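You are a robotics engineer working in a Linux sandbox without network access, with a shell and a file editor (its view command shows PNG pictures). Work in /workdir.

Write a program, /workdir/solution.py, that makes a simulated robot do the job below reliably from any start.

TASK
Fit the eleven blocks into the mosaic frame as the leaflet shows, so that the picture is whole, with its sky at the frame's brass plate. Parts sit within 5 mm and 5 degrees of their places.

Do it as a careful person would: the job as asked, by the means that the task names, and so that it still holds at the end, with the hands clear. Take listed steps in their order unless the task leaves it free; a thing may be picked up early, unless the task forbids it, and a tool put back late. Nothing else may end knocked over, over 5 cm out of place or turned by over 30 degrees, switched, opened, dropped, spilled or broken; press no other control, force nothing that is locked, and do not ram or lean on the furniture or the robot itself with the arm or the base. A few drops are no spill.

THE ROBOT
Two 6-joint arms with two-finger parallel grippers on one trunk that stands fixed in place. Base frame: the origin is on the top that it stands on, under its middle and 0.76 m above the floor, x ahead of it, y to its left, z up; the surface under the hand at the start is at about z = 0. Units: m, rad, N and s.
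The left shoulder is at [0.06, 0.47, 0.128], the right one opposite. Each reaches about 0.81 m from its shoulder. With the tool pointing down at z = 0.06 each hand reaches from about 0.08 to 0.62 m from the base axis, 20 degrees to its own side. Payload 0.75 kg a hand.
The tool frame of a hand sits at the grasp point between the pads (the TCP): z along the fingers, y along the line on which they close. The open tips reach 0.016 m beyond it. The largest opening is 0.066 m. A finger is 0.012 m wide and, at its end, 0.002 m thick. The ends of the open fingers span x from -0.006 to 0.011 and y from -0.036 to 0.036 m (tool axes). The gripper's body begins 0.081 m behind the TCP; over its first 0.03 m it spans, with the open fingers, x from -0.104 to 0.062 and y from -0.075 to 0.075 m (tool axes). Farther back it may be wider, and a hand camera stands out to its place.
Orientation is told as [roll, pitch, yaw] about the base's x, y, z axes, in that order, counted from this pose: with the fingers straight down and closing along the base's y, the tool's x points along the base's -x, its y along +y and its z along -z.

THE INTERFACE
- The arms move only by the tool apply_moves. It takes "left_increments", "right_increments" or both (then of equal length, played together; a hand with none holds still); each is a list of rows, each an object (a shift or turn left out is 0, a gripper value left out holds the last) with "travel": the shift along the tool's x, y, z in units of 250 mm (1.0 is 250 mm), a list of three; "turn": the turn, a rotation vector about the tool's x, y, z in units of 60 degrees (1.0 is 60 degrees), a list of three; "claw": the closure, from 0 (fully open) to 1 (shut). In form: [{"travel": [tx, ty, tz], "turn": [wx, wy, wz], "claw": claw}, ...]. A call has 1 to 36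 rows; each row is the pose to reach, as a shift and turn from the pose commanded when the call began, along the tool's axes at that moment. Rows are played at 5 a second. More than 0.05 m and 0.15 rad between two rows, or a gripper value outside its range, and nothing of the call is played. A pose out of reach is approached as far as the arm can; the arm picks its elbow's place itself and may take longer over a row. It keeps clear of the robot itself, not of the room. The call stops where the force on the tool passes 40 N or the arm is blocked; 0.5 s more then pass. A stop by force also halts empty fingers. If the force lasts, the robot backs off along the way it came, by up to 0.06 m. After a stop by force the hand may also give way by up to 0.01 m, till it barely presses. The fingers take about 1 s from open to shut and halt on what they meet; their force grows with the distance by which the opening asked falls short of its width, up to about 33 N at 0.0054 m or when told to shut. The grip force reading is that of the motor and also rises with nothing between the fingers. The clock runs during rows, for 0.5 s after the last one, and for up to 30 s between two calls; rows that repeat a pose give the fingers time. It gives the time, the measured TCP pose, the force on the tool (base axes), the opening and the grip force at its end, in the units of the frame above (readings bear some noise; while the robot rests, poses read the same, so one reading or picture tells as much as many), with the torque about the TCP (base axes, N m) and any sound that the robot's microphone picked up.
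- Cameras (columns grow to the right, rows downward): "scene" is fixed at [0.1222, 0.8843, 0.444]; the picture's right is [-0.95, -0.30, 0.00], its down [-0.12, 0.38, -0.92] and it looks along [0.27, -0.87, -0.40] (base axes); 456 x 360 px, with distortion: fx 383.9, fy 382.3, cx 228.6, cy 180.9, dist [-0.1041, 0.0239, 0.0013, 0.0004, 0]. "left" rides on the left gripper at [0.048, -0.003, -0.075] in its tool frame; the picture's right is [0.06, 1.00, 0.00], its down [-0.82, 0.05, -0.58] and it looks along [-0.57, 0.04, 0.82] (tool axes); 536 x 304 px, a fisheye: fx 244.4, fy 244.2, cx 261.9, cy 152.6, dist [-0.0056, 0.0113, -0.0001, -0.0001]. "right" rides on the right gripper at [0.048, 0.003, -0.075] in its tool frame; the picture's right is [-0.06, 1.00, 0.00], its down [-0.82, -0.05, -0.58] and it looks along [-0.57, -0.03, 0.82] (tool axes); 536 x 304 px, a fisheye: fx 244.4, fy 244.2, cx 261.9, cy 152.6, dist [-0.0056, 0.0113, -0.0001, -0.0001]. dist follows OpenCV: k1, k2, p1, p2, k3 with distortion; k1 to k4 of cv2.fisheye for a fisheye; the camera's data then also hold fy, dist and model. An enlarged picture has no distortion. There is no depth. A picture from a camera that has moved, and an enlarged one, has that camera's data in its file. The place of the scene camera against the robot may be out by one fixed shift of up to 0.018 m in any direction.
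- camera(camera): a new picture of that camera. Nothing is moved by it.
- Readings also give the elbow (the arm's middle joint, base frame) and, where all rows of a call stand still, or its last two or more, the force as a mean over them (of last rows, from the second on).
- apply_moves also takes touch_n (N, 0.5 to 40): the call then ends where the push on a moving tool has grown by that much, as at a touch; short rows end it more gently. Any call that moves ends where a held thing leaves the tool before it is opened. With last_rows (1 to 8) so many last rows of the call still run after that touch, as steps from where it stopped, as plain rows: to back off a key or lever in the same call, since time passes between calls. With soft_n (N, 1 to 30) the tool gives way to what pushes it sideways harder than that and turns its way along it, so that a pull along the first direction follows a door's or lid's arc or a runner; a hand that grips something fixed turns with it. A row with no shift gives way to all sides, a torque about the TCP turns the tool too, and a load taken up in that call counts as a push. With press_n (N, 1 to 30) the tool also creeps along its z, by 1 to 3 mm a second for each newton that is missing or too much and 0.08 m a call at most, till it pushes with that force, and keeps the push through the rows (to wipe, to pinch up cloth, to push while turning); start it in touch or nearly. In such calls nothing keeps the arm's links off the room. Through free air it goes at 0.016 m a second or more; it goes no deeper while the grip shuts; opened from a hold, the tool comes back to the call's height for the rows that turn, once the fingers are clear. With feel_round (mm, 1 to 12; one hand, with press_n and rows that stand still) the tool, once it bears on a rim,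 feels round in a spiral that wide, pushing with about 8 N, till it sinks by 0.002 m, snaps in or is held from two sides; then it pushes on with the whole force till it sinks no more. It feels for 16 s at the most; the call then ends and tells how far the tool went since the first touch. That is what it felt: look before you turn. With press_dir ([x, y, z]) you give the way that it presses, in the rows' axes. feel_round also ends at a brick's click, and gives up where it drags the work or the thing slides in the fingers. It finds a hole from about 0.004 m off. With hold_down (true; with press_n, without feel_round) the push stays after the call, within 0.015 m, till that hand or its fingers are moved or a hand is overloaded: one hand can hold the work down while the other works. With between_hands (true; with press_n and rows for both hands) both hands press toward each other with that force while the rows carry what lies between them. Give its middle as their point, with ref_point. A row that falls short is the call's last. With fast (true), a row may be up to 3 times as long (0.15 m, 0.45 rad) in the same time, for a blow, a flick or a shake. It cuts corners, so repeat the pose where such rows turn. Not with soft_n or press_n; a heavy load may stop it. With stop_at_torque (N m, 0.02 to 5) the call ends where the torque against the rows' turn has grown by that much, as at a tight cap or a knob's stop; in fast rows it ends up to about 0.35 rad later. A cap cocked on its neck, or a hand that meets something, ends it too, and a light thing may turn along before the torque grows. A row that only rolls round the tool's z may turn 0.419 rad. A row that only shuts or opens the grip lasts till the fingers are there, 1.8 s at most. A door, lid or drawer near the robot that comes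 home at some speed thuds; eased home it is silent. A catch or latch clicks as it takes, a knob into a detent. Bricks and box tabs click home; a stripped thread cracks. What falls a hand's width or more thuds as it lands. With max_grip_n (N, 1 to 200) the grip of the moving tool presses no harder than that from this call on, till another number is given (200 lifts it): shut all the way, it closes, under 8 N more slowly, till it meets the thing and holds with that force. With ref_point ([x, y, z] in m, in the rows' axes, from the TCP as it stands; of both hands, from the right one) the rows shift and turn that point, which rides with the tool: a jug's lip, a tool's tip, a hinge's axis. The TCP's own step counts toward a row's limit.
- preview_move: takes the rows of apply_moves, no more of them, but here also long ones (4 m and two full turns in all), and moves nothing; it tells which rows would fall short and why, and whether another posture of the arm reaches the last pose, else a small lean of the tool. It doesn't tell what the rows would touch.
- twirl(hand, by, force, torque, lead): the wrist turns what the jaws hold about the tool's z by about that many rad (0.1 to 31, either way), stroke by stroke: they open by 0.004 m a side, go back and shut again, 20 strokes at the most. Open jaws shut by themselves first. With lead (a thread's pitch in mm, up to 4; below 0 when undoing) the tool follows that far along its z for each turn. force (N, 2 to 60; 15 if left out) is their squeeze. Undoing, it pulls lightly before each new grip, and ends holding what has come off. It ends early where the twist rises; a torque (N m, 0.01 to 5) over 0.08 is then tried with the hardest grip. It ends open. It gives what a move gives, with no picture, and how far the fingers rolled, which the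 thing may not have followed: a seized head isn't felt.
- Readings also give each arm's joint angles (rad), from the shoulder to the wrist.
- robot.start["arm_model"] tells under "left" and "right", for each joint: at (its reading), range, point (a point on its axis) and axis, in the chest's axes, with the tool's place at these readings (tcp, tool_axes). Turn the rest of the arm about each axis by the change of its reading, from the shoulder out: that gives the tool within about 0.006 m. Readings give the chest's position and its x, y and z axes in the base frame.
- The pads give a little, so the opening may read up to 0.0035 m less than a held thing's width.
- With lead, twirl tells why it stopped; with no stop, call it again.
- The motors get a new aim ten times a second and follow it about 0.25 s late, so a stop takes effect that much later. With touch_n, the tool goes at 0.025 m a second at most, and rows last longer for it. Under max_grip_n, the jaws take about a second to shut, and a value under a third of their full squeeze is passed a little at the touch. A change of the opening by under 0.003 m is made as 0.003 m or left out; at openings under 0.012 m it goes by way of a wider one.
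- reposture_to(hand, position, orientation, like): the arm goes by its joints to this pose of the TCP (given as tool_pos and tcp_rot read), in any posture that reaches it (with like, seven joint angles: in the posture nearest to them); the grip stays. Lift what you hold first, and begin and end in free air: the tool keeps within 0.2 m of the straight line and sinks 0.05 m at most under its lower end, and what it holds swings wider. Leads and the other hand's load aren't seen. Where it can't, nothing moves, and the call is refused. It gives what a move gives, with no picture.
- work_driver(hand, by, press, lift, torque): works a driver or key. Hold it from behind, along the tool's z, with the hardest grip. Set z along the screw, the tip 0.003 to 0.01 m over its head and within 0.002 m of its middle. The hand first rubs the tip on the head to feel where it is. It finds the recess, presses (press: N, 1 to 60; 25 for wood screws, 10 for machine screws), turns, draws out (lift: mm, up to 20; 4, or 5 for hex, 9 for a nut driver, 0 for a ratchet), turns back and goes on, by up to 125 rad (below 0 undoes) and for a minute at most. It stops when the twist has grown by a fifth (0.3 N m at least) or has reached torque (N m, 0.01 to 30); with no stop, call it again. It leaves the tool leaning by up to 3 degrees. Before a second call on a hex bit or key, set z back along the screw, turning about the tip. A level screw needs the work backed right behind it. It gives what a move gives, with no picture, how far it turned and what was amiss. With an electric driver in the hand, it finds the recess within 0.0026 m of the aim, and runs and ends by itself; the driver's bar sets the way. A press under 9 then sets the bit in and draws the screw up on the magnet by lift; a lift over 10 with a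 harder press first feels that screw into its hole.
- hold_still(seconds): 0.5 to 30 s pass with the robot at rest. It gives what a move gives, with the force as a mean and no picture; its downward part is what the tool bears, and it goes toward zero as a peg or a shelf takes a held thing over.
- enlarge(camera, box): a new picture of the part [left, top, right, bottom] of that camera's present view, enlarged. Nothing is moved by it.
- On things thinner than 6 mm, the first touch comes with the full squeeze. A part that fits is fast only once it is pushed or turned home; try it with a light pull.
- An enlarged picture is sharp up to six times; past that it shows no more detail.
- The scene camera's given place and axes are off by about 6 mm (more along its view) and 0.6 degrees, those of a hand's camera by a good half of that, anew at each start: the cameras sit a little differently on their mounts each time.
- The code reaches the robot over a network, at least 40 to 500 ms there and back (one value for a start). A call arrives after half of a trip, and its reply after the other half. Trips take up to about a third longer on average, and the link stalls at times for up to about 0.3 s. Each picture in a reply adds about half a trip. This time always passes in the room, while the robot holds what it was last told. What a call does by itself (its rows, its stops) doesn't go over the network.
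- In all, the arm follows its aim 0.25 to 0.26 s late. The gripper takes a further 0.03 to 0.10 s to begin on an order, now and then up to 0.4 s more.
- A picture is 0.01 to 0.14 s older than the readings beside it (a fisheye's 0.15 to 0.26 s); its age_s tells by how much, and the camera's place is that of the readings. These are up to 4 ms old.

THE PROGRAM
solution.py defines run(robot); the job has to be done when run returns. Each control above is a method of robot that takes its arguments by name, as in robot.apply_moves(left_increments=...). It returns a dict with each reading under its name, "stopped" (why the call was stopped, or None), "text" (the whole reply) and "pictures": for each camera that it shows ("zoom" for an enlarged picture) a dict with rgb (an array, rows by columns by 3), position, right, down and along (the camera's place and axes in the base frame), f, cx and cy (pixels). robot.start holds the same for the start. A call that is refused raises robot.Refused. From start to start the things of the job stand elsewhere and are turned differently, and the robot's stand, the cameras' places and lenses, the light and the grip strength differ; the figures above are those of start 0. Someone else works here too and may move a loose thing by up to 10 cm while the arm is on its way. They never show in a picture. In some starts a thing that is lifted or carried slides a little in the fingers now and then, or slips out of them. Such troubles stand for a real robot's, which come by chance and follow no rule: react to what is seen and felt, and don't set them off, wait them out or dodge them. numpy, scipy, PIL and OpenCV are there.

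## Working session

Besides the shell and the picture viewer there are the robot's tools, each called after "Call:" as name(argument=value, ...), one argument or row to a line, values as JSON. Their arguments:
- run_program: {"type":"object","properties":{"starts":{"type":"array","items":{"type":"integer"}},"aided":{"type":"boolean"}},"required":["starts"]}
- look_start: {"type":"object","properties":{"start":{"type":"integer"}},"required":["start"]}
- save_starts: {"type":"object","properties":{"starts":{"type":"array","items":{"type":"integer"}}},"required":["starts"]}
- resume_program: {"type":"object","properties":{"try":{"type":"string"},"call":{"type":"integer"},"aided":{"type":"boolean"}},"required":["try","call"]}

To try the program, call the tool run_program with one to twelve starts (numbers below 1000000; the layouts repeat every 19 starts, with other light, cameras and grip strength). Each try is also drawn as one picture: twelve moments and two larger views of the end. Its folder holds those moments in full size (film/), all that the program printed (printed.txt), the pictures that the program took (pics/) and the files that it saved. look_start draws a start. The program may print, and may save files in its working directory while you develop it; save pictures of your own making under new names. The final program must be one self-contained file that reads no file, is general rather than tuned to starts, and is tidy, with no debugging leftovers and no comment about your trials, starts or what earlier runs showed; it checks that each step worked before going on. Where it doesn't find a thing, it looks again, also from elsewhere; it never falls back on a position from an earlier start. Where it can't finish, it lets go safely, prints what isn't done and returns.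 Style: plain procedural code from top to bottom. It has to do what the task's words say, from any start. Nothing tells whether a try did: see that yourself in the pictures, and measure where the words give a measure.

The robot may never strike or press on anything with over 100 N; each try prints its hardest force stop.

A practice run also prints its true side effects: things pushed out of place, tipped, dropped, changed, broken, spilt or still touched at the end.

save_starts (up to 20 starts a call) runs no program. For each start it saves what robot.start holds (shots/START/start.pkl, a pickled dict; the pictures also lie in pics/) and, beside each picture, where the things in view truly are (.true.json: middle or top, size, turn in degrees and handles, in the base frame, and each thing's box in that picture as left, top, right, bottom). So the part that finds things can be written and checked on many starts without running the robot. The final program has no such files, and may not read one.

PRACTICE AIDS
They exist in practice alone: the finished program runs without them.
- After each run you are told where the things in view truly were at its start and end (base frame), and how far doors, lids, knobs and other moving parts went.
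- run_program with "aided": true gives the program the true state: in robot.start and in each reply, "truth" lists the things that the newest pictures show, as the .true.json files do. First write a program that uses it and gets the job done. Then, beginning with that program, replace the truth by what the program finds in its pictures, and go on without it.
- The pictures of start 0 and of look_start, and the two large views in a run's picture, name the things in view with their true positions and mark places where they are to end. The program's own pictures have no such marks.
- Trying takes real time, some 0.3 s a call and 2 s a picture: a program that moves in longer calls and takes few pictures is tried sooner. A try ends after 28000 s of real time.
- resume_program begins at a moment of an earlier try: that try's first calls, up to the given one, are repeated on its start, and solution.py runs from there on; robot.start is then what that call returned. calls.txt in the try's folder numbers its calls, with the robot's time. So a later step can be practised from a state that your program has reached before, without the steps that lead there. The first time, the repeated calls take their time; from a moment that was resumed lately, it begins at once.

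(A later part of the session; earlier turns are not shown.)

```bash
cd /workdir; cat src/d_arm.py
```

```text
# ---------------------------------------------------------------- the arms

DOWN = np.diag([-1.0, 1.0, -1.0])
TIP = np.array([3.7, 0, 16.4]) * MM
WIDEST = 0.066
# The joints are waist, shoulder, elbow, forearm, wrist and roll; all at 0, the arm points straight up.
AXES = (2, 1, 1, 2, 1, 2)
LOWEST = np.array([-1.31, -1.0, 0.42, -1.9, 0.3, -2.99])
HIGHEST = np.array([1.31, 1.35, 2.7, 1.9, 2.15, 2.99])
SCATTER = np.array([0.0015, 0.0025, 0.005, 0.0015, 0.0022, 0.0015])  # of a joint's small steps
JOINT_SETS = np.array(list(np.ndindex(2, 2, 2, 2, 2, 2)))


class Setback(Exception):
    """A step did not work out."""


def read_tool(reply, name):
    return pose(reply[name + "_tool_pos"], Rotation.from_euler("xyz", reply[name + "_tcp_rot"]).as_matrix() @ DOWN)


def read_camera(picture):
    axes = np.array([picture["right"], picture["down"], picture["along"]]).T
    return pose(picture["position"], Rotation.from_matrix(axes).as_matrix())


def new_arm(start, name, side):
    model, tool = start["arm_model"][name], read_tool(start, name)
    shoulder, elbow, wrist = np.array(model["point"])[[1, 3, 5]]
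    upper, fore, hand = np.linalg.norm([elbow - shoulder, wrist - elbow, model["tcp"] - wrist], axis=1)
    mount = inv(tool) @ read_camera(start["pictures"][name])
    arm = SimpleNamespace(name=name, side=side, shoulder=shoulder + start["chest position"], upper=upper, fore=fore,
                          hand=hand, told_mount=mount, mount=mount, offsets=np.zeros(6), fix=np.zeros(6),
                          width=start[name + "_width"], way=np.zeros(6), stuck=np.zeros(6), held=None, hold=None,
                          astray=False)
    arm.joints = arm.command = inverse(arm, tool)
    return arm


def links(arm, joints):
    """The frames of the six joints and of the tool in the base's axes."""
    frames, frame = [], pose(arm.shoulder)
    for angle, axis, length in zip(joints, AXES, (0, arm.upper, 0, arm.fore, 0, arm.hand)):
        frames.append(frame @ pose(turn=angle * np.eye(3)[axis]))
        frame = frames[-1] @ pose([0, 0, length])
    return frames + [frame]


def jacobian_of(arm, joints):
    *frames, tool = links(arm, joints)
    axes = np.array([frame[:3, axis] for frame, axis in zip(frames, AXES)])
    return np.c_[np.cross(axes, [tool[:3, 3] - frame[:3, 3] for frame in frames]), axes].T


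def inverse(arm, tool):
    """The joint angles for a tool pose in the base's axes; out of reach, the elbow is straight."""
    x, y, z = tool[:3, 3] - arm.hand * tool[:3, 2] - arm.shoulder
    bend = (x * x + y * y + z * z - arm.upper ** 2 - arm.fore ** 2) / (2 * arm.upper * arm.fore)
    waist, elbow = np.arctan2(y, x), np.arccos(np.clip(bend, -1, 1))
    shoulder = np.arctan2(np.hypot(x, y), z) - np.arctan2(arm.fore * np.sin(elbow), arm.upper + arm.fore * np.cos(elbow))
    rest = rot([0, -shoulder - elbow, 0]) @ rot([0, 0, -waist]) @ tool[:3, :3]
    return np.array([waist, shoulder, elbow, np.arctan2(rest[1, 2], rest[0, 2]),
                     np.arccos(np.clip(rest[2, 2], -1, 1)), np.arctan2(rest[2, 1], -rest[2, 0])])


def wrapped(angle):
    return (angle + np.pi) % (2 * np.pi) - np.pi


def tool_of(job, arm, joints=None):
    """Where the tool truly is in the room at these joint readings, or now."""
    joints = arm.joints if joints is None else joints
    return nudged(inv(job.room) @ links(arm, joints + arm.offsets)[-1], arm.fix)


def posture(job, arm, tool):
    """The joint readings at which the tool truly has this pose in the room, or None if they are out of bounds."""
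    joints = wrapped(inverse(arm, job.room @ nudged(tool, -arm.fix)) - arm.offsets)
    within = (joints > np.minimum(LOWEST, arm.joints - 0.015)) & (joints < np.maximum(HIGHEST, arm.joints + 0.015))
    return joints if within.all() else None


def margins(joints):
    return np.minimum(joints - LOWEST, HIGHEST - joints)


def parked(arm):
    """The posture in which the hand waits, high up on its own side."""
    return inverse(arm, pose([0.29, 0.39 * arm.side, 0.22], DOWN))


def learn(job, arm, tool, doubt=np.zeros((6, 6))):
    """Take a tool pose that was seen in the room into the Kalman filter of the room's place and the joints' offsets."""
    seen, joints = job.room @ tool, arm.joints + arm.offsets
    slope = np.zeros((6, 18))
    slope[:, :6] = -np.eye(6)
    slope[:3, 3:6] = -np.cross(np.eye(3), seen[:3, 3] - job.room[:3, 3]).T
    first = 6 + 6 * job.arms.index(arm)
    slope[:, first:first + 6] = jacobian_of(arm, joints)
    job.doubt[:6, :6] += np.diag([0.0001, 0.0001, 0, 0, 0, 0.0003]) ** 2  # the board may slide
    noise = doubt + np.diag([0.0012] * 3 + [0.006] * 3) ** 2
    gain = job.doubt @ slope.T @ np.linalg.inv(slope @ job.doubt @ slope.T + noise)
    steps = (gain @ gap(links(arm, joints)[-1], seen)).reshape(3, 6)
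    job.doubt = job.doubt - gain @ slope @ job.doubt
    job.room = nudged(job.room, steps[0])
    for each, step in zip(job.arms, steps[1:]):
        each.offsets, each.fix = each.offsets + step, np.zeros(6)
    arm.fix = gap(tool_of(job, arm), tool)


def lag(arm, joints, way):
    """How far weight and friction leave each joint from its command when it last turned the given way."""
    radius = arm.upper * np.sin(joints[1]) + arm.fore * np.sin(joints[1] + joints[2])
    return (np.array([0, 0.037 * radius, 0.008, 0, 0, 0])
            - way * np.array([0.0027, 0.028 * radius, 0.007, 0.0027, 0.003, 0.0025]))


def note(job, reply):
    for arm in job.arms:
        arm.joints, arm.width = inverse(arm, read_tool(reply, arm.name)), reply[arm.name + "_width"]
    job.reply = reply  #D


def play(job, arm, commands, opening=None):
    """Send joint commands as rows, adding rows where they lie too far apart."""
    dense = [arm.command]
    for command in commands:
        step = np.abs(gap(links(arm, dense[-1])[-1], links(arm, command)[-1]))
        count = int(max(np.linalg.norm(step[:3]) / 0.047, np.linalg.norm(step[3:]) / 0.143)) + 1
        dense += list(np.linspace(dense[-1], command, count + 1)[1:])
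    claw = {} if opening is None else {"claw": float(np.clip(1 - opening / WIDEST, 0, 1))}
    for first in range(1, len(dense), 20):
        back = inv(links(arm, arm.command)[-1])
        rows = [back @ links(arm, command)[-1] for command in dense[first:first + 20]]
        rows = [dict(claw, travel=(row[:3, 3] / 0.25).tolist(), turn=(rotvec(row) * 3 / np.pi).tolist()) for row in rows]
        reply = job.robot.apply_moves(**{arm.name + "_increments": rows})
        note(job, reply)
        arm.command = dense[first:first + 20][-1]
        job.log.append(dict(tag="move", t=reply["t"], hand=arm.name, command=arm.command, joints=arm.joints, way=arm.way, tool=tool_of(job, arm), force=reply[arm.name + "_wrist_force"], width=arm.width, stopped=reply["stopped"], text=reply["text"] if reply["stopped"] or "sound" in reply["text"] or "hear" in reply["text"] else "")); job.calls += 1  #D
        if reply["stopped"] or "out of reach" in reply["text"]:
            arm.way, arm.astray = np.zeros(6), True
            arm.command = arm.joints - (0 if reply["stopped"] else lag(arm, arm.joints, arm.way))
            raise Setback("the %s arm was stopped: %s" % (arm.name, reply["stopped"] or "out of reach"))


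def follow(job, arm, postures, opening=None, rest=2):
    """Go through joint readings, commanding each beyond the joints' friction."""
    commands, last, arm.stuck = [], arm.joints, np.zeros(6)
    for joints in postures:
        arm.way = np.where(np.abs(joints - last) > 0.0005, np.sign(joints - last), arm.way)
        commands.append(joints - lag(arm, joints, arm.way))
        last = joints
    play(job, arm, commands + commands[-1:] * rest, opening)


def inch(job, arm, tool, point, leeway):
    """One small step toward a pose, exact to about leeway for a point on the tool; tells whether one was of use.

    Every joint that turns adds its scatter, so only those turn that do more good
    than that. The others are commanded to the middle of their friction, where they stick.
    """
    leeway = np.array([leeway, leeway, 0.0013, 0.018, 0.018, leeway / 0.05])
    before, now = arm.joints, job.room @ tool_of(job, arm)
    error = gap(now @ pose(point), job.room @ tool @ pose(point)) / leeway
    slope = jacobian_of(arm, before + arm.offsets)
    slope[:3] += np.cross(slope[3:].T, now[:3, :3] @ point).T
    slopes = slope / leeway[:, None] * JOINT_SETS[:, None]
    steps = np.linalg.pinv(slopes) @ error * JOINT_SETS
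    left = ((error - (slopes @ steps[..., None])[..., 0]) ** 2).sum(1)
    step = steps[np.argmin(left + ((slopes ** 2).sum(1) * (SCATTER ** 2 / 2 + (0.06 * steps) ** 2)).sum(1))]
    say(job, "      inch", mm(error * leeway), "step", mm(step), mm(arm.stuck * (arm.stuck * step > 0)))  #D
    if step.any():
        arm.way = np.where(step, np.sign(step), np.sign(arm.way) * [0, 0.5, 0, 0, 0, 0])
        more = arm.stuck * (arm.stuck * step > 0)
        play(job, arm, [before + step + more - lag(arm, before, arm.way)] * 2)
        arm.stuck = np.clip(more + 0.002 * np.sign(step), -0.005, 0.005) * (step * (arm.joints - before) < step ** 2 / 4)
    return step.any()


def raised(arm, tool, height):
    """The pose from which the shoulder alone lowers the tool by this height onto the given one."""
    step = jacobian_of(arm, arm.joints)[:, 1]
    return nudged(tool, step * height / step[2])


def miss(job, arm, tool, point):
    """How far a point on the tool is from its place at this pose: sideways, counting yaw too, and upward."""
    height = carry(tool_of(job, arm), point)[2] - carry(tool, point)[2]
    off = gap(raised(arm, tool, height) @ pose(point), tool_of(job, arm) @ pose(point))
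    return np.linalg.norm(off[[0, 1, 5]] * [1, 1, 0.04]), height


def settle(job, arm, tool, point, leeway, steps=4):
    for _ in range(steps):
        sideways, height = miss(job, arm, tool, point)
        if (sideways < leeway and abs(height) < 0.0015) or not inch(job, arm, tool, point, leeway / 1.4):
            break


def sink(job, arm, tool, point, leeway, depth):
    """Go down through a pose to this depth below it in gentle steps, lining up first; tells whether it got there."""
    stalls = 0
    for _ in range(12):
        height = miss(job, arm, tool, point)[1]
        if height < 0.0012 - depth or stalls == 2:
            break
        if height > -0.0015 and not stalls:
            settle(job, arm, raised(arm, tool, height), point, leeway, 3)
            height = miss(job, arm, tool, point)[1]
        inch(job, arm, raised(arm, tool, min(max(height - 0.0045, -depth), height - 0.003)), point, 0.0008)
        stalls = stalls + 1 if miss(job, arm, tool, point)[1] > height - 0.0012 else 0
    return miss(job, arm, tool, point)[1] < 0.002 - depth


def set_fingers(job, arm, opening):
    play(job, arm, [arm.command] * 2, opening)


def reposture(job, arm, joints):
    """Go to a posture by the robot's own way, which also sets the command exactly."""
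    tool = links(arm, joints)[-1]
    angles = Rotation.from_matrix(tool[:3, :3] @ DOWN).as_euler("xyz")
    note(job, job.robot.reposture_to(hand=arm.name, position=tool[:3, 3].tolist(), orientation=angles.tolist()))
    arm.command, arm.astray = joints, False
    job.calls += 1  #D


# ---------------------------------------------------------------- keeping clear

# Boxes as x, y and z ranges in millimetres: the workplace in the room's axes, the robot in the base's.
FURNITURE = ((146, 450, -450, -70, 0, 260),  # drying box
             (102, 150, -345, -327, 65, 190),  # its handle
             (125, 150, -425, -385, 60, 100),  # its knob
             (90, 250, -612, -450, 0, 60),  # its cord
             (40, 250, -612, -565, 0, 200),  # its plug
             (-900, 900, -900, -612, 0, 900),  # wall
             (132, 300, -30, 390, 0, 50), (150, 300, -30, 390, 0, 130), (179, 300, -30, 390, 0, 290),  # leaflet
             (38, 102, 418, 482, 0, 60),  # cup
             (25, 260, 482, 620, 0, 60))  # bowl
GROUND = ((-900, 900, -900, 900, -100, 0), (-120, 120, -400, 400, -100, 9))
ROBOT = ((-100, 60, -60, 60, 0, 800), (-40, 145, 385, 555, 0, 30), (-40, 145, -555, -385, 0, 30),
         (-10, 125, 405, 535, 0, 160), (-10, 125, -535, -405, 0, 160))
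# In the mosaic's axes: floor, rims and the plate's knob.
FRAME = ((-125, 125, -111, 111, 0, 21), (-112.5, -98.5, -98.5, 98.5, 0, 31), (98.5, 112.5, -98.5, 98.5, 0, 31),
         (-112.5, 112.5, -98.5, -84.5, 0, 31), (-112.5, 112.5, 84.5, 98.5, 0, 31), (-5, 5, 87, 97, 0, 36))
# In the tool's axes: rail, bracket, camera and motor.
BODY = ((-26, 26, -76, 76, -105, -72), (-113, -25, -23, 23, -145, -100), (26, 63, -13, 13, -95, -65),
        (-35, 40, -42, 42, -215, -105))


def boxes(ranges, frame=np.eye(4)):
    """Solids, one to a row: the pose that leads into the box's own axes, and its half sizes."""
    ranges = np.reshape(ranges, (-1, 3, 2)) * MM
    return np.array([np.r_[inv(frame @ pose(r.mean(1)))[:3].ravel(), (r[:, 1] - r[:, 0]) / 2] for r in ranges])


def block_boxes(key, place):
    half = (CELL / 2 - INSET) / MM
    return boxes([(x - half, x + half, y - half, y + half, -THICK / MM, 0) for x, y in CELLS[key] / MM], place)


def shell(ranges, step):
    """Points on a box's surface."""
    ranges = np.reshape(ranges, (3, 2))
    axes = [np.linspace(low, high, int((high - low) / step) + 2) for low, high in ranges]
    points = np.stack(np.meshgrid(*axes), -1).reshape(-1, 3)
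    return points[(points[..., None] == ranges).any((1, 2))] * MM


def finger_points(opening):
    depths = (-70, -50, -30, -15, -4, 3, 8, 12, 16.4)
    profile = [np.interp(depths, (-50, -30, 16.4), sizes) for sizes in
               ((-24, -18, -1.3), (27, 19, 8.7), (4, 3, 0), (28, 22, 2))]
    points = np.array([(x, y, z) for z, x0, x1, y0, y1 in zip(depths, *profile)
                       for x in (x0, (x0 + x1) / 2, x1) for y in (y0, y1)]) * MM + [0, opening / 2, 0]
    return np.vstack([points, points * [1, -1, 1]])


def block_points(key):
    points = np.vstack([outline(key), walk(outline(key), 0.009)[0], CELLS[key]])
    return np.vstack([at_height(points, 0), at_height(points, -THICK)])


BODY_POINTS = np.vstack([shell(ranges, 18) for ranges in BODY])


def distances(points, solids):
    """Each point's distance from the nearest solid; below 0 inside it."""
    frames = solids[:, :12].reshape(-1, 3, 4)
    beyond = np.abs(frames[:, :, :3] @ points.T + frames[:, :, 3:]) - solids[:, 12:, None]
    return (np.linalg.norm(np.maximum(beyond, 0), axis=1) + np.minimum(beyond.max(1), 0)).min(0)


def distance(points, solids):
    return distances(points, solids).min(initial=1)


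def scenery(job, blocks):
    """The solids to keep well away from, and the low ones that the fingers work among."""
    return SimpleNamespace(
        tall=np.vstack([boxes(FURNITURE), boxes(ROBOT, inv(job.room))]),
        low=np.vstack([boxes(GROUND), boxes(FRAME, job.mosaic)] + [block_boxes(*item) for item in blocks.items()]))


def room_for(job, arm, scene, joints, extra):
    """How much room is to spare at a posture: for the arm and hand, and for the extra points on the tool."""
    frames = [inv(job.room) @ frame for frame in links(arm, joints + arm.offsets)]
    limbs = np.vstack([carry(frames[1], [[-0.05, 0, 0.22], [-0.06, 0, 0.29]]),
                       carry(frames[2], at_height(np.zeros((7, 2)), np.linspace(0, arm.fore, 7)))])
    tool = tool_of(job, arm, joints)
    body, extra = carry(tool, BODY_POINTS), carry(tool, extra)
    return (min(distance(limbs, scene.tall) - 0.05, distance(body, scene.tall) - 0.008,
                distance(body[body[:, 2] < 0.1], scene.low) - 0.008),
            min(distance(extra, scene.tall) - 0.002, distance(extra[extra[:, 2] < 0.1], scene.low)))


def line(job, arm, tools, step=0.035):
    """Postures along straight lines through tool poses, swinging about the vertical the way the roll joint can."""
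    ends = [posture(job, arm, tool) for tool in tools]
    if any(end is None for end in ends):
        return None
    postures = ends[:1]
    for start, end, change in zip(tools, tools[1:], np.diff(ends, axis=0)):
        swing = change[0] - change[5] + wrapped(yaw_of(end @ inv(start)) - change[0] + change[5])
        rest = gap(nudged(start, np.array([0, 0, 0, 0, 0, swing])), end)
        count = int(max(np.linalg.norm(rest[:3]) / step, (abs(swing) + np.linalg.norm(rest[3:])) / 0.125)) + 1
        for part in np.arange(1, count + 1) / count:
            turn = rot([0, 0, (part - 1) * swing]) @ rot(part * rest[3:]) @ rot([0, 0, swing]) @ start[:3, :3]
            postures.append(posture(job, arm, pose(start[:3, 3] + part * rest[:3], turn)))
            if postures[-1] is None or np.abs(postures[-1] - postures[-2]).max() > 0.5:
                return None
    return postures[1:]


def route(job, arm, scene, start, goal, extra):
    """Postures along the shortest of some simple ways that is clear, or None."""
    def via(tool, height, drawn_in, upright):
        x, y, z = carry(tool, [0, 0, -max(height - tool[2, 3], 0) / max(-tool[2, 2], 0.5)])
        turn = rot([0, 0, yaw_of(tool @ pose(turn=DOWN))]) @ DOWN if upright else tool[:3, :3]
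        return pose([-0.06, np.clip(y, -0.27, 0.3), z] if drawn_in else [x, y, z], turn)

    def clear(postures):
        return postures and all((room_for(job, arm, scene, joints, extra) >= needed).all() for joints in postures)

    ends = [posture(job, arm, tool) for tool in (start, goal)]
    if ends[0] is None or ends[1] is None:
        return None
    needed = np.minimum(np.min([room_for(job, arm, scene, joints, extra) for joints in ends], 0) - 0.002, 0.012)
    ways = [[start, goal]]
    for height in (0.09, 0.115, 0.16):
        for first, second, upright in np.ndindex(2, 2, 2):
            leaving = [via(start, height, *how) for how in ((0, 0), (first, 0), (first, upright))]
            arriving = [via(goal, height, *how) for how in ((second, upright), (second, 0), (0, 0))]
            ways.append([start, *leaving, *arriving, goal])
    for way in ways:
        way = [way[0]] + [tool for last, tool in zip(way, way[1:]) if np.abs(tool - last).max() > 1e-6]
        postures = line(job, arm, way if len(way) > 1 else way * 2)
        if clear(postures):
            return postures
    postures = [joints for a, b in ((ends[0], parked(arm)), (parked(arm), ends[1]))
                for joints in np.linspace(a, b, int(np.abs(b - a).max() / 0.06) + 2)[1:]]
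    return postures if clear(postures) else None


def load_of(key, hold, opening):
    """Points on the fingers and on the block between them, in the tool's axes."""
    fingers = finger_points(opening)
    return fingers if key is None else np.vstack([fingers, carry(hold, block_points(key))])


def go(job, arm, goal, opening=None):
    """Take the tool to a pose along a clear way."""
    load = load_of(arm.held, arm.hold, max(arm.width, opening or 0))
    postures = route(job, arm, scenery(job, job.blocks), tool_of(job, arm), goal, load)
    if postures is None:
        raise Setback("no clear way for the %s arm" % arm.name)
    follow(job, arm, postures, opening, 3)


def straight(job, arm, goal, step=0.012, opening=None, rest=2):
    postures = line(job, arm, [tool_of(job, arm), goal], step)
    if postures is None:
        raise Setback("out of the %s arm's reach" % arm.name)
    follow(job, arm, postures, opening, rest)


def back_off(job, arm):
    """Lift the hand clear of what it works among, and put its command right after a stop."""
    tool, scene = tool_of(job, arm), scenery(job, {})
    if tool[2, 3] < 0.08:
        goals = [shifted(tool, shift) for shift in ([0, 0, 0.03], -0.03 * tool[:3, 2], [-0.02, 0, 0.025])]
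        postures = [posture(job, arm, goal) for goal in goals]
        rooms = [-1 if joints is None else min(room_for(job, arm, scene, joints, TIP[None])[0], 0) for joints in postures]
        if max(rooms) > -1:
            follow(job, arm, np.linspace(arm.joints, postures[np.argmax(rooms)], 4)[1:])
        else:
            follow(job, arm, [arm.joints - [0, 0.06, 0, 0, 0, 0]])
    if arm.astray:
        reposture(job, arm, arm.command)
```

```bash
cd /workdir; sed -n '/^ASKEW/,$p' src/c_vision.py | head -5; grep -n "^def " src/c_vision.py src/b_models.py; sed -n '/^def glimpse/,$p' src/c_vision.py; cat dev/h_drop.py dev/h_data.py; cat src/0_debug.py
```

```text
ASKEW = 0.9  # a block that is tilted by more than this has tumbled


def new_view(picture, camera):
    image = picture["rgb"].astype(np.float32)
src/c_vision.py:8:def new_view(picture, camera):
src/c_vision.py:15:def project(view, seen):
src/c_vision.py:20:def hide_fingers(view, mount, width):
src/c_vision.py:26:def in_sight(view, pixels):
src/c_vision.py:32:def behind(eye, points, key, place):
src/c_vision.py:37:def match_edges(view, camera, place, model, reach, others):
src/c_vision.py:77:def misfit(view, camera, place, found):
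src/c_vision.py:85:def fit(view, places, slacks, reaches, camera_slack=FIXED, models=EDGES, covers={}):
src/c_vision.py:125:def colour_features(image):
src/c_vision.py:131:def edge_features(features):
src/c_vision.py:138:def top_view(view, middle, size, grain):
src/c_vision.py:152:def template(key, yaw, grain):
src/c_vision.py:167:def guesses(view, key, middle, size, count):
src/c_vision.py:197:def likeness(view, camera, key, place, covers):
src/c_vision.py:214:def block_score(view, result, key, covers):
src/c_vision.py:221:def glimpse(view, place, covers):
src/c_vision.py:232:def track_body(view, key, place, slack, reaches, covers):
src/c_vision.py:252:def track_block(view, key, place, slack=FREE, reach=0.007, covers={}):
src/c_vision.py:262:def find_block(view, key, middle, size, count=6):
src/c_vision.py:277:def tumbled_guesses(view, key, middle, size):
src/c_vision.py:297:def find_tumbled(view, key, middle, covers):
src/c_vision.py:305:def triangulate(views, key, place, covers):
src/c_vision.py:318:def find_frame(view, middle, size):
src/c_vision.py:332:def find_mount(view, mount, width):
src/b_models.py:9:def disc(x, y, radius):
src/b_models.py:14:def strip(x0, y0, x1, y1, half, pointed=False):
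src/b_models.py:25:def hill(level, swell, crest, period):
src/b_models.py:30:def flower(x, y, spread, petal, eye, count, colour, eye_colour):
src/b_models.py:36:def picture_shapes():
src/b_models.py:64:def paint(shapes):
src/b_models.py:73:def printed(image, points):
src/b_models.py:80:def edges(points, ways, left, right, group, facing=(-99, 99), grain=(0, 1)):
src/b_models.py:93:def ring(polygon, z, step, *args, **kwargs):
src/b_models.py:98:def block_edges(image, shapes):
src/b_models.py:124:def wires(key):
src/b_models.py:132:def cast(key, eye, points):
src/b_models.py:145:def looks(key, place, eye, points, beyond=CLOTH):
src/b_models.py:156:def body_edges(key, place, eye, beyond):
src/b_models.py:167:def frame_edges():
src/b_models.py:182:def finger_edges(width):
src/b_models.py:194:def finger_hulls(width):
def glimpse(view, place, covers):
    """Points on a grid across the line of sight at a place, as far as they are in view, and the colours seen there."""
    middle = carry(inv(view.camera) @ place, [0, 0, -THICK / 2])
    seen = middle + at_height(np.mgrid[-30:31, -30:31].reshape(2, -1).T * 2 * MM, 0)
    pixels, points = project(view, seen), carry(view.camera, seen)
    use = in_sight(view, pixels)
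    for other in covers:
        use &= ~behind(view.camera[:3, 3], points, other, covers[other])
    return points[use], view.image[pixels[use, 1].astype(int), pixels[use, 0].astype(int)]


def track_body(view, key, place, slack, reaches, covers):
    """Fit a block by the edges of its whole body; gives its place, and a score for its edges and colours."""
    eye, (points, seen) = view.camera[:3, 3], glimpse(view, place, covers)
    if len(points) < 500:
        return place, 0
    beyond = np.median(seen, 0)
    for part in np.array_split(reaches, 2):
        result = fit(view, {key: place}, {key: slack}, part, models={key: body_edges(key, place, eye, beyond)},
                     covers=covers)
        place = result.places[key]
    points, seen = glimpse(view, place, covers)
    colours, met = looks(key, place, eye, points)
    if met.sum() < 40:
        return place, 0
    misses = colour_features(seen[met]) - colour_features(colours[met])
    misses -= np.clip(np.median(misses, 0), [-0.08, -0.12, -0.25], [0.08, 0.12, 0.25])
    alike = np.exp(-(misses ** 2).sum(1) / 0.2 ** 2).mean()
    return place, (0.6 * result.agreement + 0.4 * alike) * min(1, 0.5 + result.share[key])


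def track_block(view, key, place, slack=FREE, reach=0.007, covers={}):
    """Fit a block from a place that may be off by about reach; gives its place and a score up to 1."""
    eye = carry(inv(place), view.camera[:3, 3])
    reaches = np.r_[np.geomspace(max(reach * view.f / max(carry(inv(view.camera), place[:3, 3])[2], 0.05), 4), 3, 5), 2.5]
    if tilt_of(place) > ASKEW or eye[2] < 0.3 * np.linalg.norm(eye):
        return track_body(view, key, place, slack, reaches, covers)
    result = fit(view, {key: place}, {key: slack}, reaches, covers=covers)
    return result.places[key], block_score(view, result, key, covers)


def find_block(view, key, middle, size, count=6):
    """The block's best place round middle, with its support."""
    best = (pose(middle), 0)
    starts = guesses(view, key, middle, size, count)
    leans = [(0, 0, 0)] + [(0.35 * np.cos(a), 0.35 * np.sin(a), 0) for a in np.arange(4) * np.pi / 2]
    for lean in leans:
        for start in starts:
            place, support = track_block(view, key, start @ pose(turn=lean))
            if support > best[1] and 0.005 < place[2, 3] < 0.08 and tilt_of(place) < ASKEW:
                best = (place, support)
            if best[1] > 0.75:
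                return best
    return best


def tumbled_guesses(view, key, middle, size):
    """For each way that the block can have tumbled, its likeliest place within a square round middle, with a score."""
    grain, guessed = 2.5 * MM, []
    features = top_view(view, middle, size + 24.5 * grain, grain)[0]
    lines, points = edge_features(features), middle + at_height(np.mgrid[-24:25, -24:25].reshape(2, -1).T[:, ::-1] * grain, 0)
    for attitude in attitudes(key):
        for yaw in np.arange(24) * np.pi / 12:
            place = pose(middle, rot([0, 0, yaw]) @ attitude)
            body = carry(place, wires(key)[0])
            place = shifted(place, [*middle[:2] - body.mean(0)[:2], BOARD_Z - body[:, 2].min()])
            colours, met = looks(key, place, view.camera[:3, 3], points)
            colours = colour_features(cv2.GaussianBlur(colours.reshape(49, 49, 3), (0, 0), 0.7))
            rim, mask = edge_features(colours), np.float32(np.dstack([met.reshape(49, 49)] * 3))
            scores = (cv2.matchTemplate(lines, rim, cv2.TM_CCORR) / (np.linalg.norm(rim, axis=2).sum() + 30)
                      - 1.5 * cv2.matchTemplate(features, colours, cv2.TM_SQDIFF, mask=mask) / met.sum())
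            _, score, _, spot = cv2.minMaxLoc(scores)
            guessed.append((score, shifted(place, [*np.array(spot) * grain - size, 0])))
    return guessed


def find_tumbled(view, key, middle, covers):
    """The places round middle at which the block may have tumbled, with their scores, the best first."""
    guessed = [guess for x in (-0.035, 0.035) for y in (-0.07, 0, 0.07)
               for guess in tumbled_guesses(view, key, middle + [x, y, 0], 0.04)]
    found = [track_block(view, key, place, covers=covers) for _, place in sorted(guessed, key=lambda each: -each[0])[:24]]
    return sorted((each for each in found if tilt_of(each[0]) > ASKEW), key=lambda each: -each[1])


def triangulate(views, key, place, covers):
    """Fit a block to views from several sides; gives its place and its mean score in those that show it."""
    for slack in (FREE, FREE / 10):
        normal, pull, scores = 0.001 * np.eye(6), np.zeros(6), []
        for view in views:
            found, score = track_block(view, key, place, slack, covers=covers)
            sight = np.r_[gap(view.camera, found)[:3], 0, 0, 0]
            weight = score ** 4 * (np.eye(6) - 0.99 * np.outer(sight, sight) / (sight @ sight))
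            normal, pull, scores = normal + weight, pull + weight @ gap(place, found), scores + [score] * int(score > 0)
        place = nudged(place, np.linalg.solve(normal, pull))
    return place, sum(scores) / max(len(scores), 2)


def find_frame(view, middle, size):
    """The frame's place with its brass plate to the north, or None."""
    results = [fit(view, {"frame": shifted(start, [0, 0, lift - middle[2]])}, {"frame": FREE * [1, 1, 1, 0.3, 0.3, 1]},
                   [24, 16, 12, 8, 6, 4, 3, 2.5])
               for start in guesses(view, "frame", middle, size, 4) for lift in (0, -0.015, 0.015)]
    place = max(results, key=lambda r: r.support["frame"][BORDER] * r.share["frame"]).places["frame"]
    either = [fit(view, {"frame": place @ pose(turn=[0, 0, yaw])}, {"frame": FREE}, [3, 2.5]) for yaw in (0, np.pi)]
    wrong, right = sorted(either, key=lambda r: r.support["frame"][PLATE])
    support = right.support["frame"]
    if support[BORDER] > 0.6 and right.share["frame"] > 0.5 and support[PLATE] > wrong.support["frame"][PLATE] + 0.1:
        return right.places["frame"]
    return None


def find_mount(view, mount, width):
    """The camera's true place on the hand, from where it sees the fingers, or None."""
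    for shift in sorted(np.mgrid[-1:2, -1:2, -1:2].reshape(3, -1).T * 0.006, key=np.linalg.norm):
        bare = SimpleNamespace(**dict(vars(view), camera=mount @ pose(shift), hidden=0 * view.hidden))
        result = fit(bare, {"fingers": np.eye(4)}, {"fingers": FIXED}, [24, 16, 10, 6, 4, 3, 3],
                     np.array([0.005] * 3 + [0.004] * 3), {"fingers": finger_edges(width)})
        if result.support["fingers"][BORDER] > 0.85:
            return result.camera
    return None


def tumble(job, key, rng, over=None):
    """dev: drop a block in a random attitude"""
    if not search(job, [key], job.lost.get(key)): return True
    scene = scenery(job, job.blocks)
    takes = [(pick_cost(job, arm, scene, job.blocks[key], grip) + grip.cost * 0.2 + rng.random(), arm, grip) for grip in grips(key) for arm in job.arms]
    takes = sorted([t for t in takes if t[0] < 2.5], key=lambda t: t[0])
    rest = scenery(job, covers_of(job, key))
    places = stages(job, key, rest, [job.blocks[key]])[:400] if over is None else over
    for _ in range(3000):
        if not takes: return True
        cost, arm, grip = takes[rng.integers(min(len(takes), 20))]
        stage = places[rng.integers(len(places))]
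        a = rng.uniform(0, 6.28)
        place = stage @ pose(turn=rng.uniform(1.25, 2.3) * np.array([np.cos(a), np.sin(a), 0]))
        place = shifted(place, [0, 0, stage[2, 3] - THICK - carry(place, block_points(key))[:, 2].min() + rng.uniform(0.012, 0.035)])
        tool = place @ grip.tool
        if strain(job, arm, rest, [tool, tool @ pose([0, 0, -0.05])], finger_points(WIDEST), 0.01) < 0.5 and can_carry(job, arm, rest, key, grip, shifted(place, [0, 0, -HOVER])):
            break
    else:
        return True
    pick(job, arm, key, grip)
    go(job, arm, tool)
    set_fingers(job, arm, WIDEST)
    job.lost[key], arm.held = place[:3, 3], None
    straight(job, arm, tool @ pose([0, 0, -0.05]))
    say(job, "DROPPED", key)
    return True


def views(job, key):
    near = job.lost[key]
    arm = job.arms[int(carry(job.room, near)[1] < 0)]
    for x, y, back in ((-0.02, 0, 0.2), (-0.11, 0, 0.2), (0.06, 0, 0.2), (-0.01, 0.07, 0.13), (-0.01, -0.07, 0.13)):
        view = look_at(job, arm, [near[0] + x, near[1] + y, 0.03], back)
        if view: view.entry["lost"] = (key, near)
        t = job.truth().get(NAMES[key] + " mosaic block")
        if t: last = t
    say(job, "TRUE", key, last)
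    f = {t["name"]: t for t in job.robot.start["truth"]}["mosaic frame"]
    job.blocks[key] = pose([last["centre"][0] - f["centre"][0], last["centre"][1] - f["centre"][1], last["foot_top_z"][1]], [0, 0, np.radians(last["yaw"])])
    return True


def assemble(job):
    persist(job, 2, stand_by)
    for arm in job.arms: persist(job, 3, calibrate, arm)
    persist(job, 2, search, list(NAMES))
    rng = np.random.default_rng(int(job.robot.start["pictures"]["left"]["rgb"].sum()))
    for key in NAMES:
        job.lost.pop(key, None)
        persist(job, 2, tumble, key, rng)
        if key in job.lost: persist(job, 1, views, key)
    return False
import pickle, time  #D
def mm(v): return "[" + " ".join("%.1f" % (1000 * a) for a in np.ravel(v)) + "]"  #D
def say(job, *words):  #D
    if not hasattr(job, "log"): return print(*words)  #D
    with open("say.txt", "a") as out: print("%d %.0fs" % (job.calls, job.reply["t"]), *words, file=out)  #D
    if words[0] in ("SETBACK", "END") and tuple(map(str, words)) != getattr(job, "said", None): job.said = tuple(map(str, words)); print(job.calls, *words)  #D
def debug(job):  #D
    job.log, job.calls, job.reply, robot = [], 0, job.robot.start, job.robot  #D
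    last = [robot.start]  #D
    class Spy:  #D
        start, Refused = robot.start, getattr(robot, "Refused", Exception)  #D
        def __getattr__(self, name):  #D
            def call(**args):  #D
                last[0] = getattr(robot, name)(**args); return last[0]  #D
            return call  #D
    job.robot = Spy()  #D
    job.truth = lambda: {t["name"]: t for t in last[0].get("truth", [])}  #D
    def off(key, place):  #D
        t, f = job.truth().get(NAMES[key] + " mosaic block"), {t["name"]: t for t in robot.start.get("truth", [])}.get("mosaic frame")  #D
        if not t or not f or place is None: return "-"  #D
        return mm(carry(place, [0, 0, -0.01]) - t["centre"] + [*f["centre"][:2], 0]) + " yaw %.1f tilt %.1f/%s" % (np.degrees(wrapped(yaw_of(place) - np.radians(t["yaw"]))), np.degrees(tilt_of(place)), t["tilt"])  #D
    job.off = off  #D
def worst(job):  #D
    o = np.array([offset(job, k) for k in job.seated] or [np.zeros(6)])  #D
    return "worst %.1f mm %.1f deg" % (1000 * np.hypot(o[:, 0], o[:, 1]).max(), np.degrees(np.abs(o[:, 5]).max()))  #D
```

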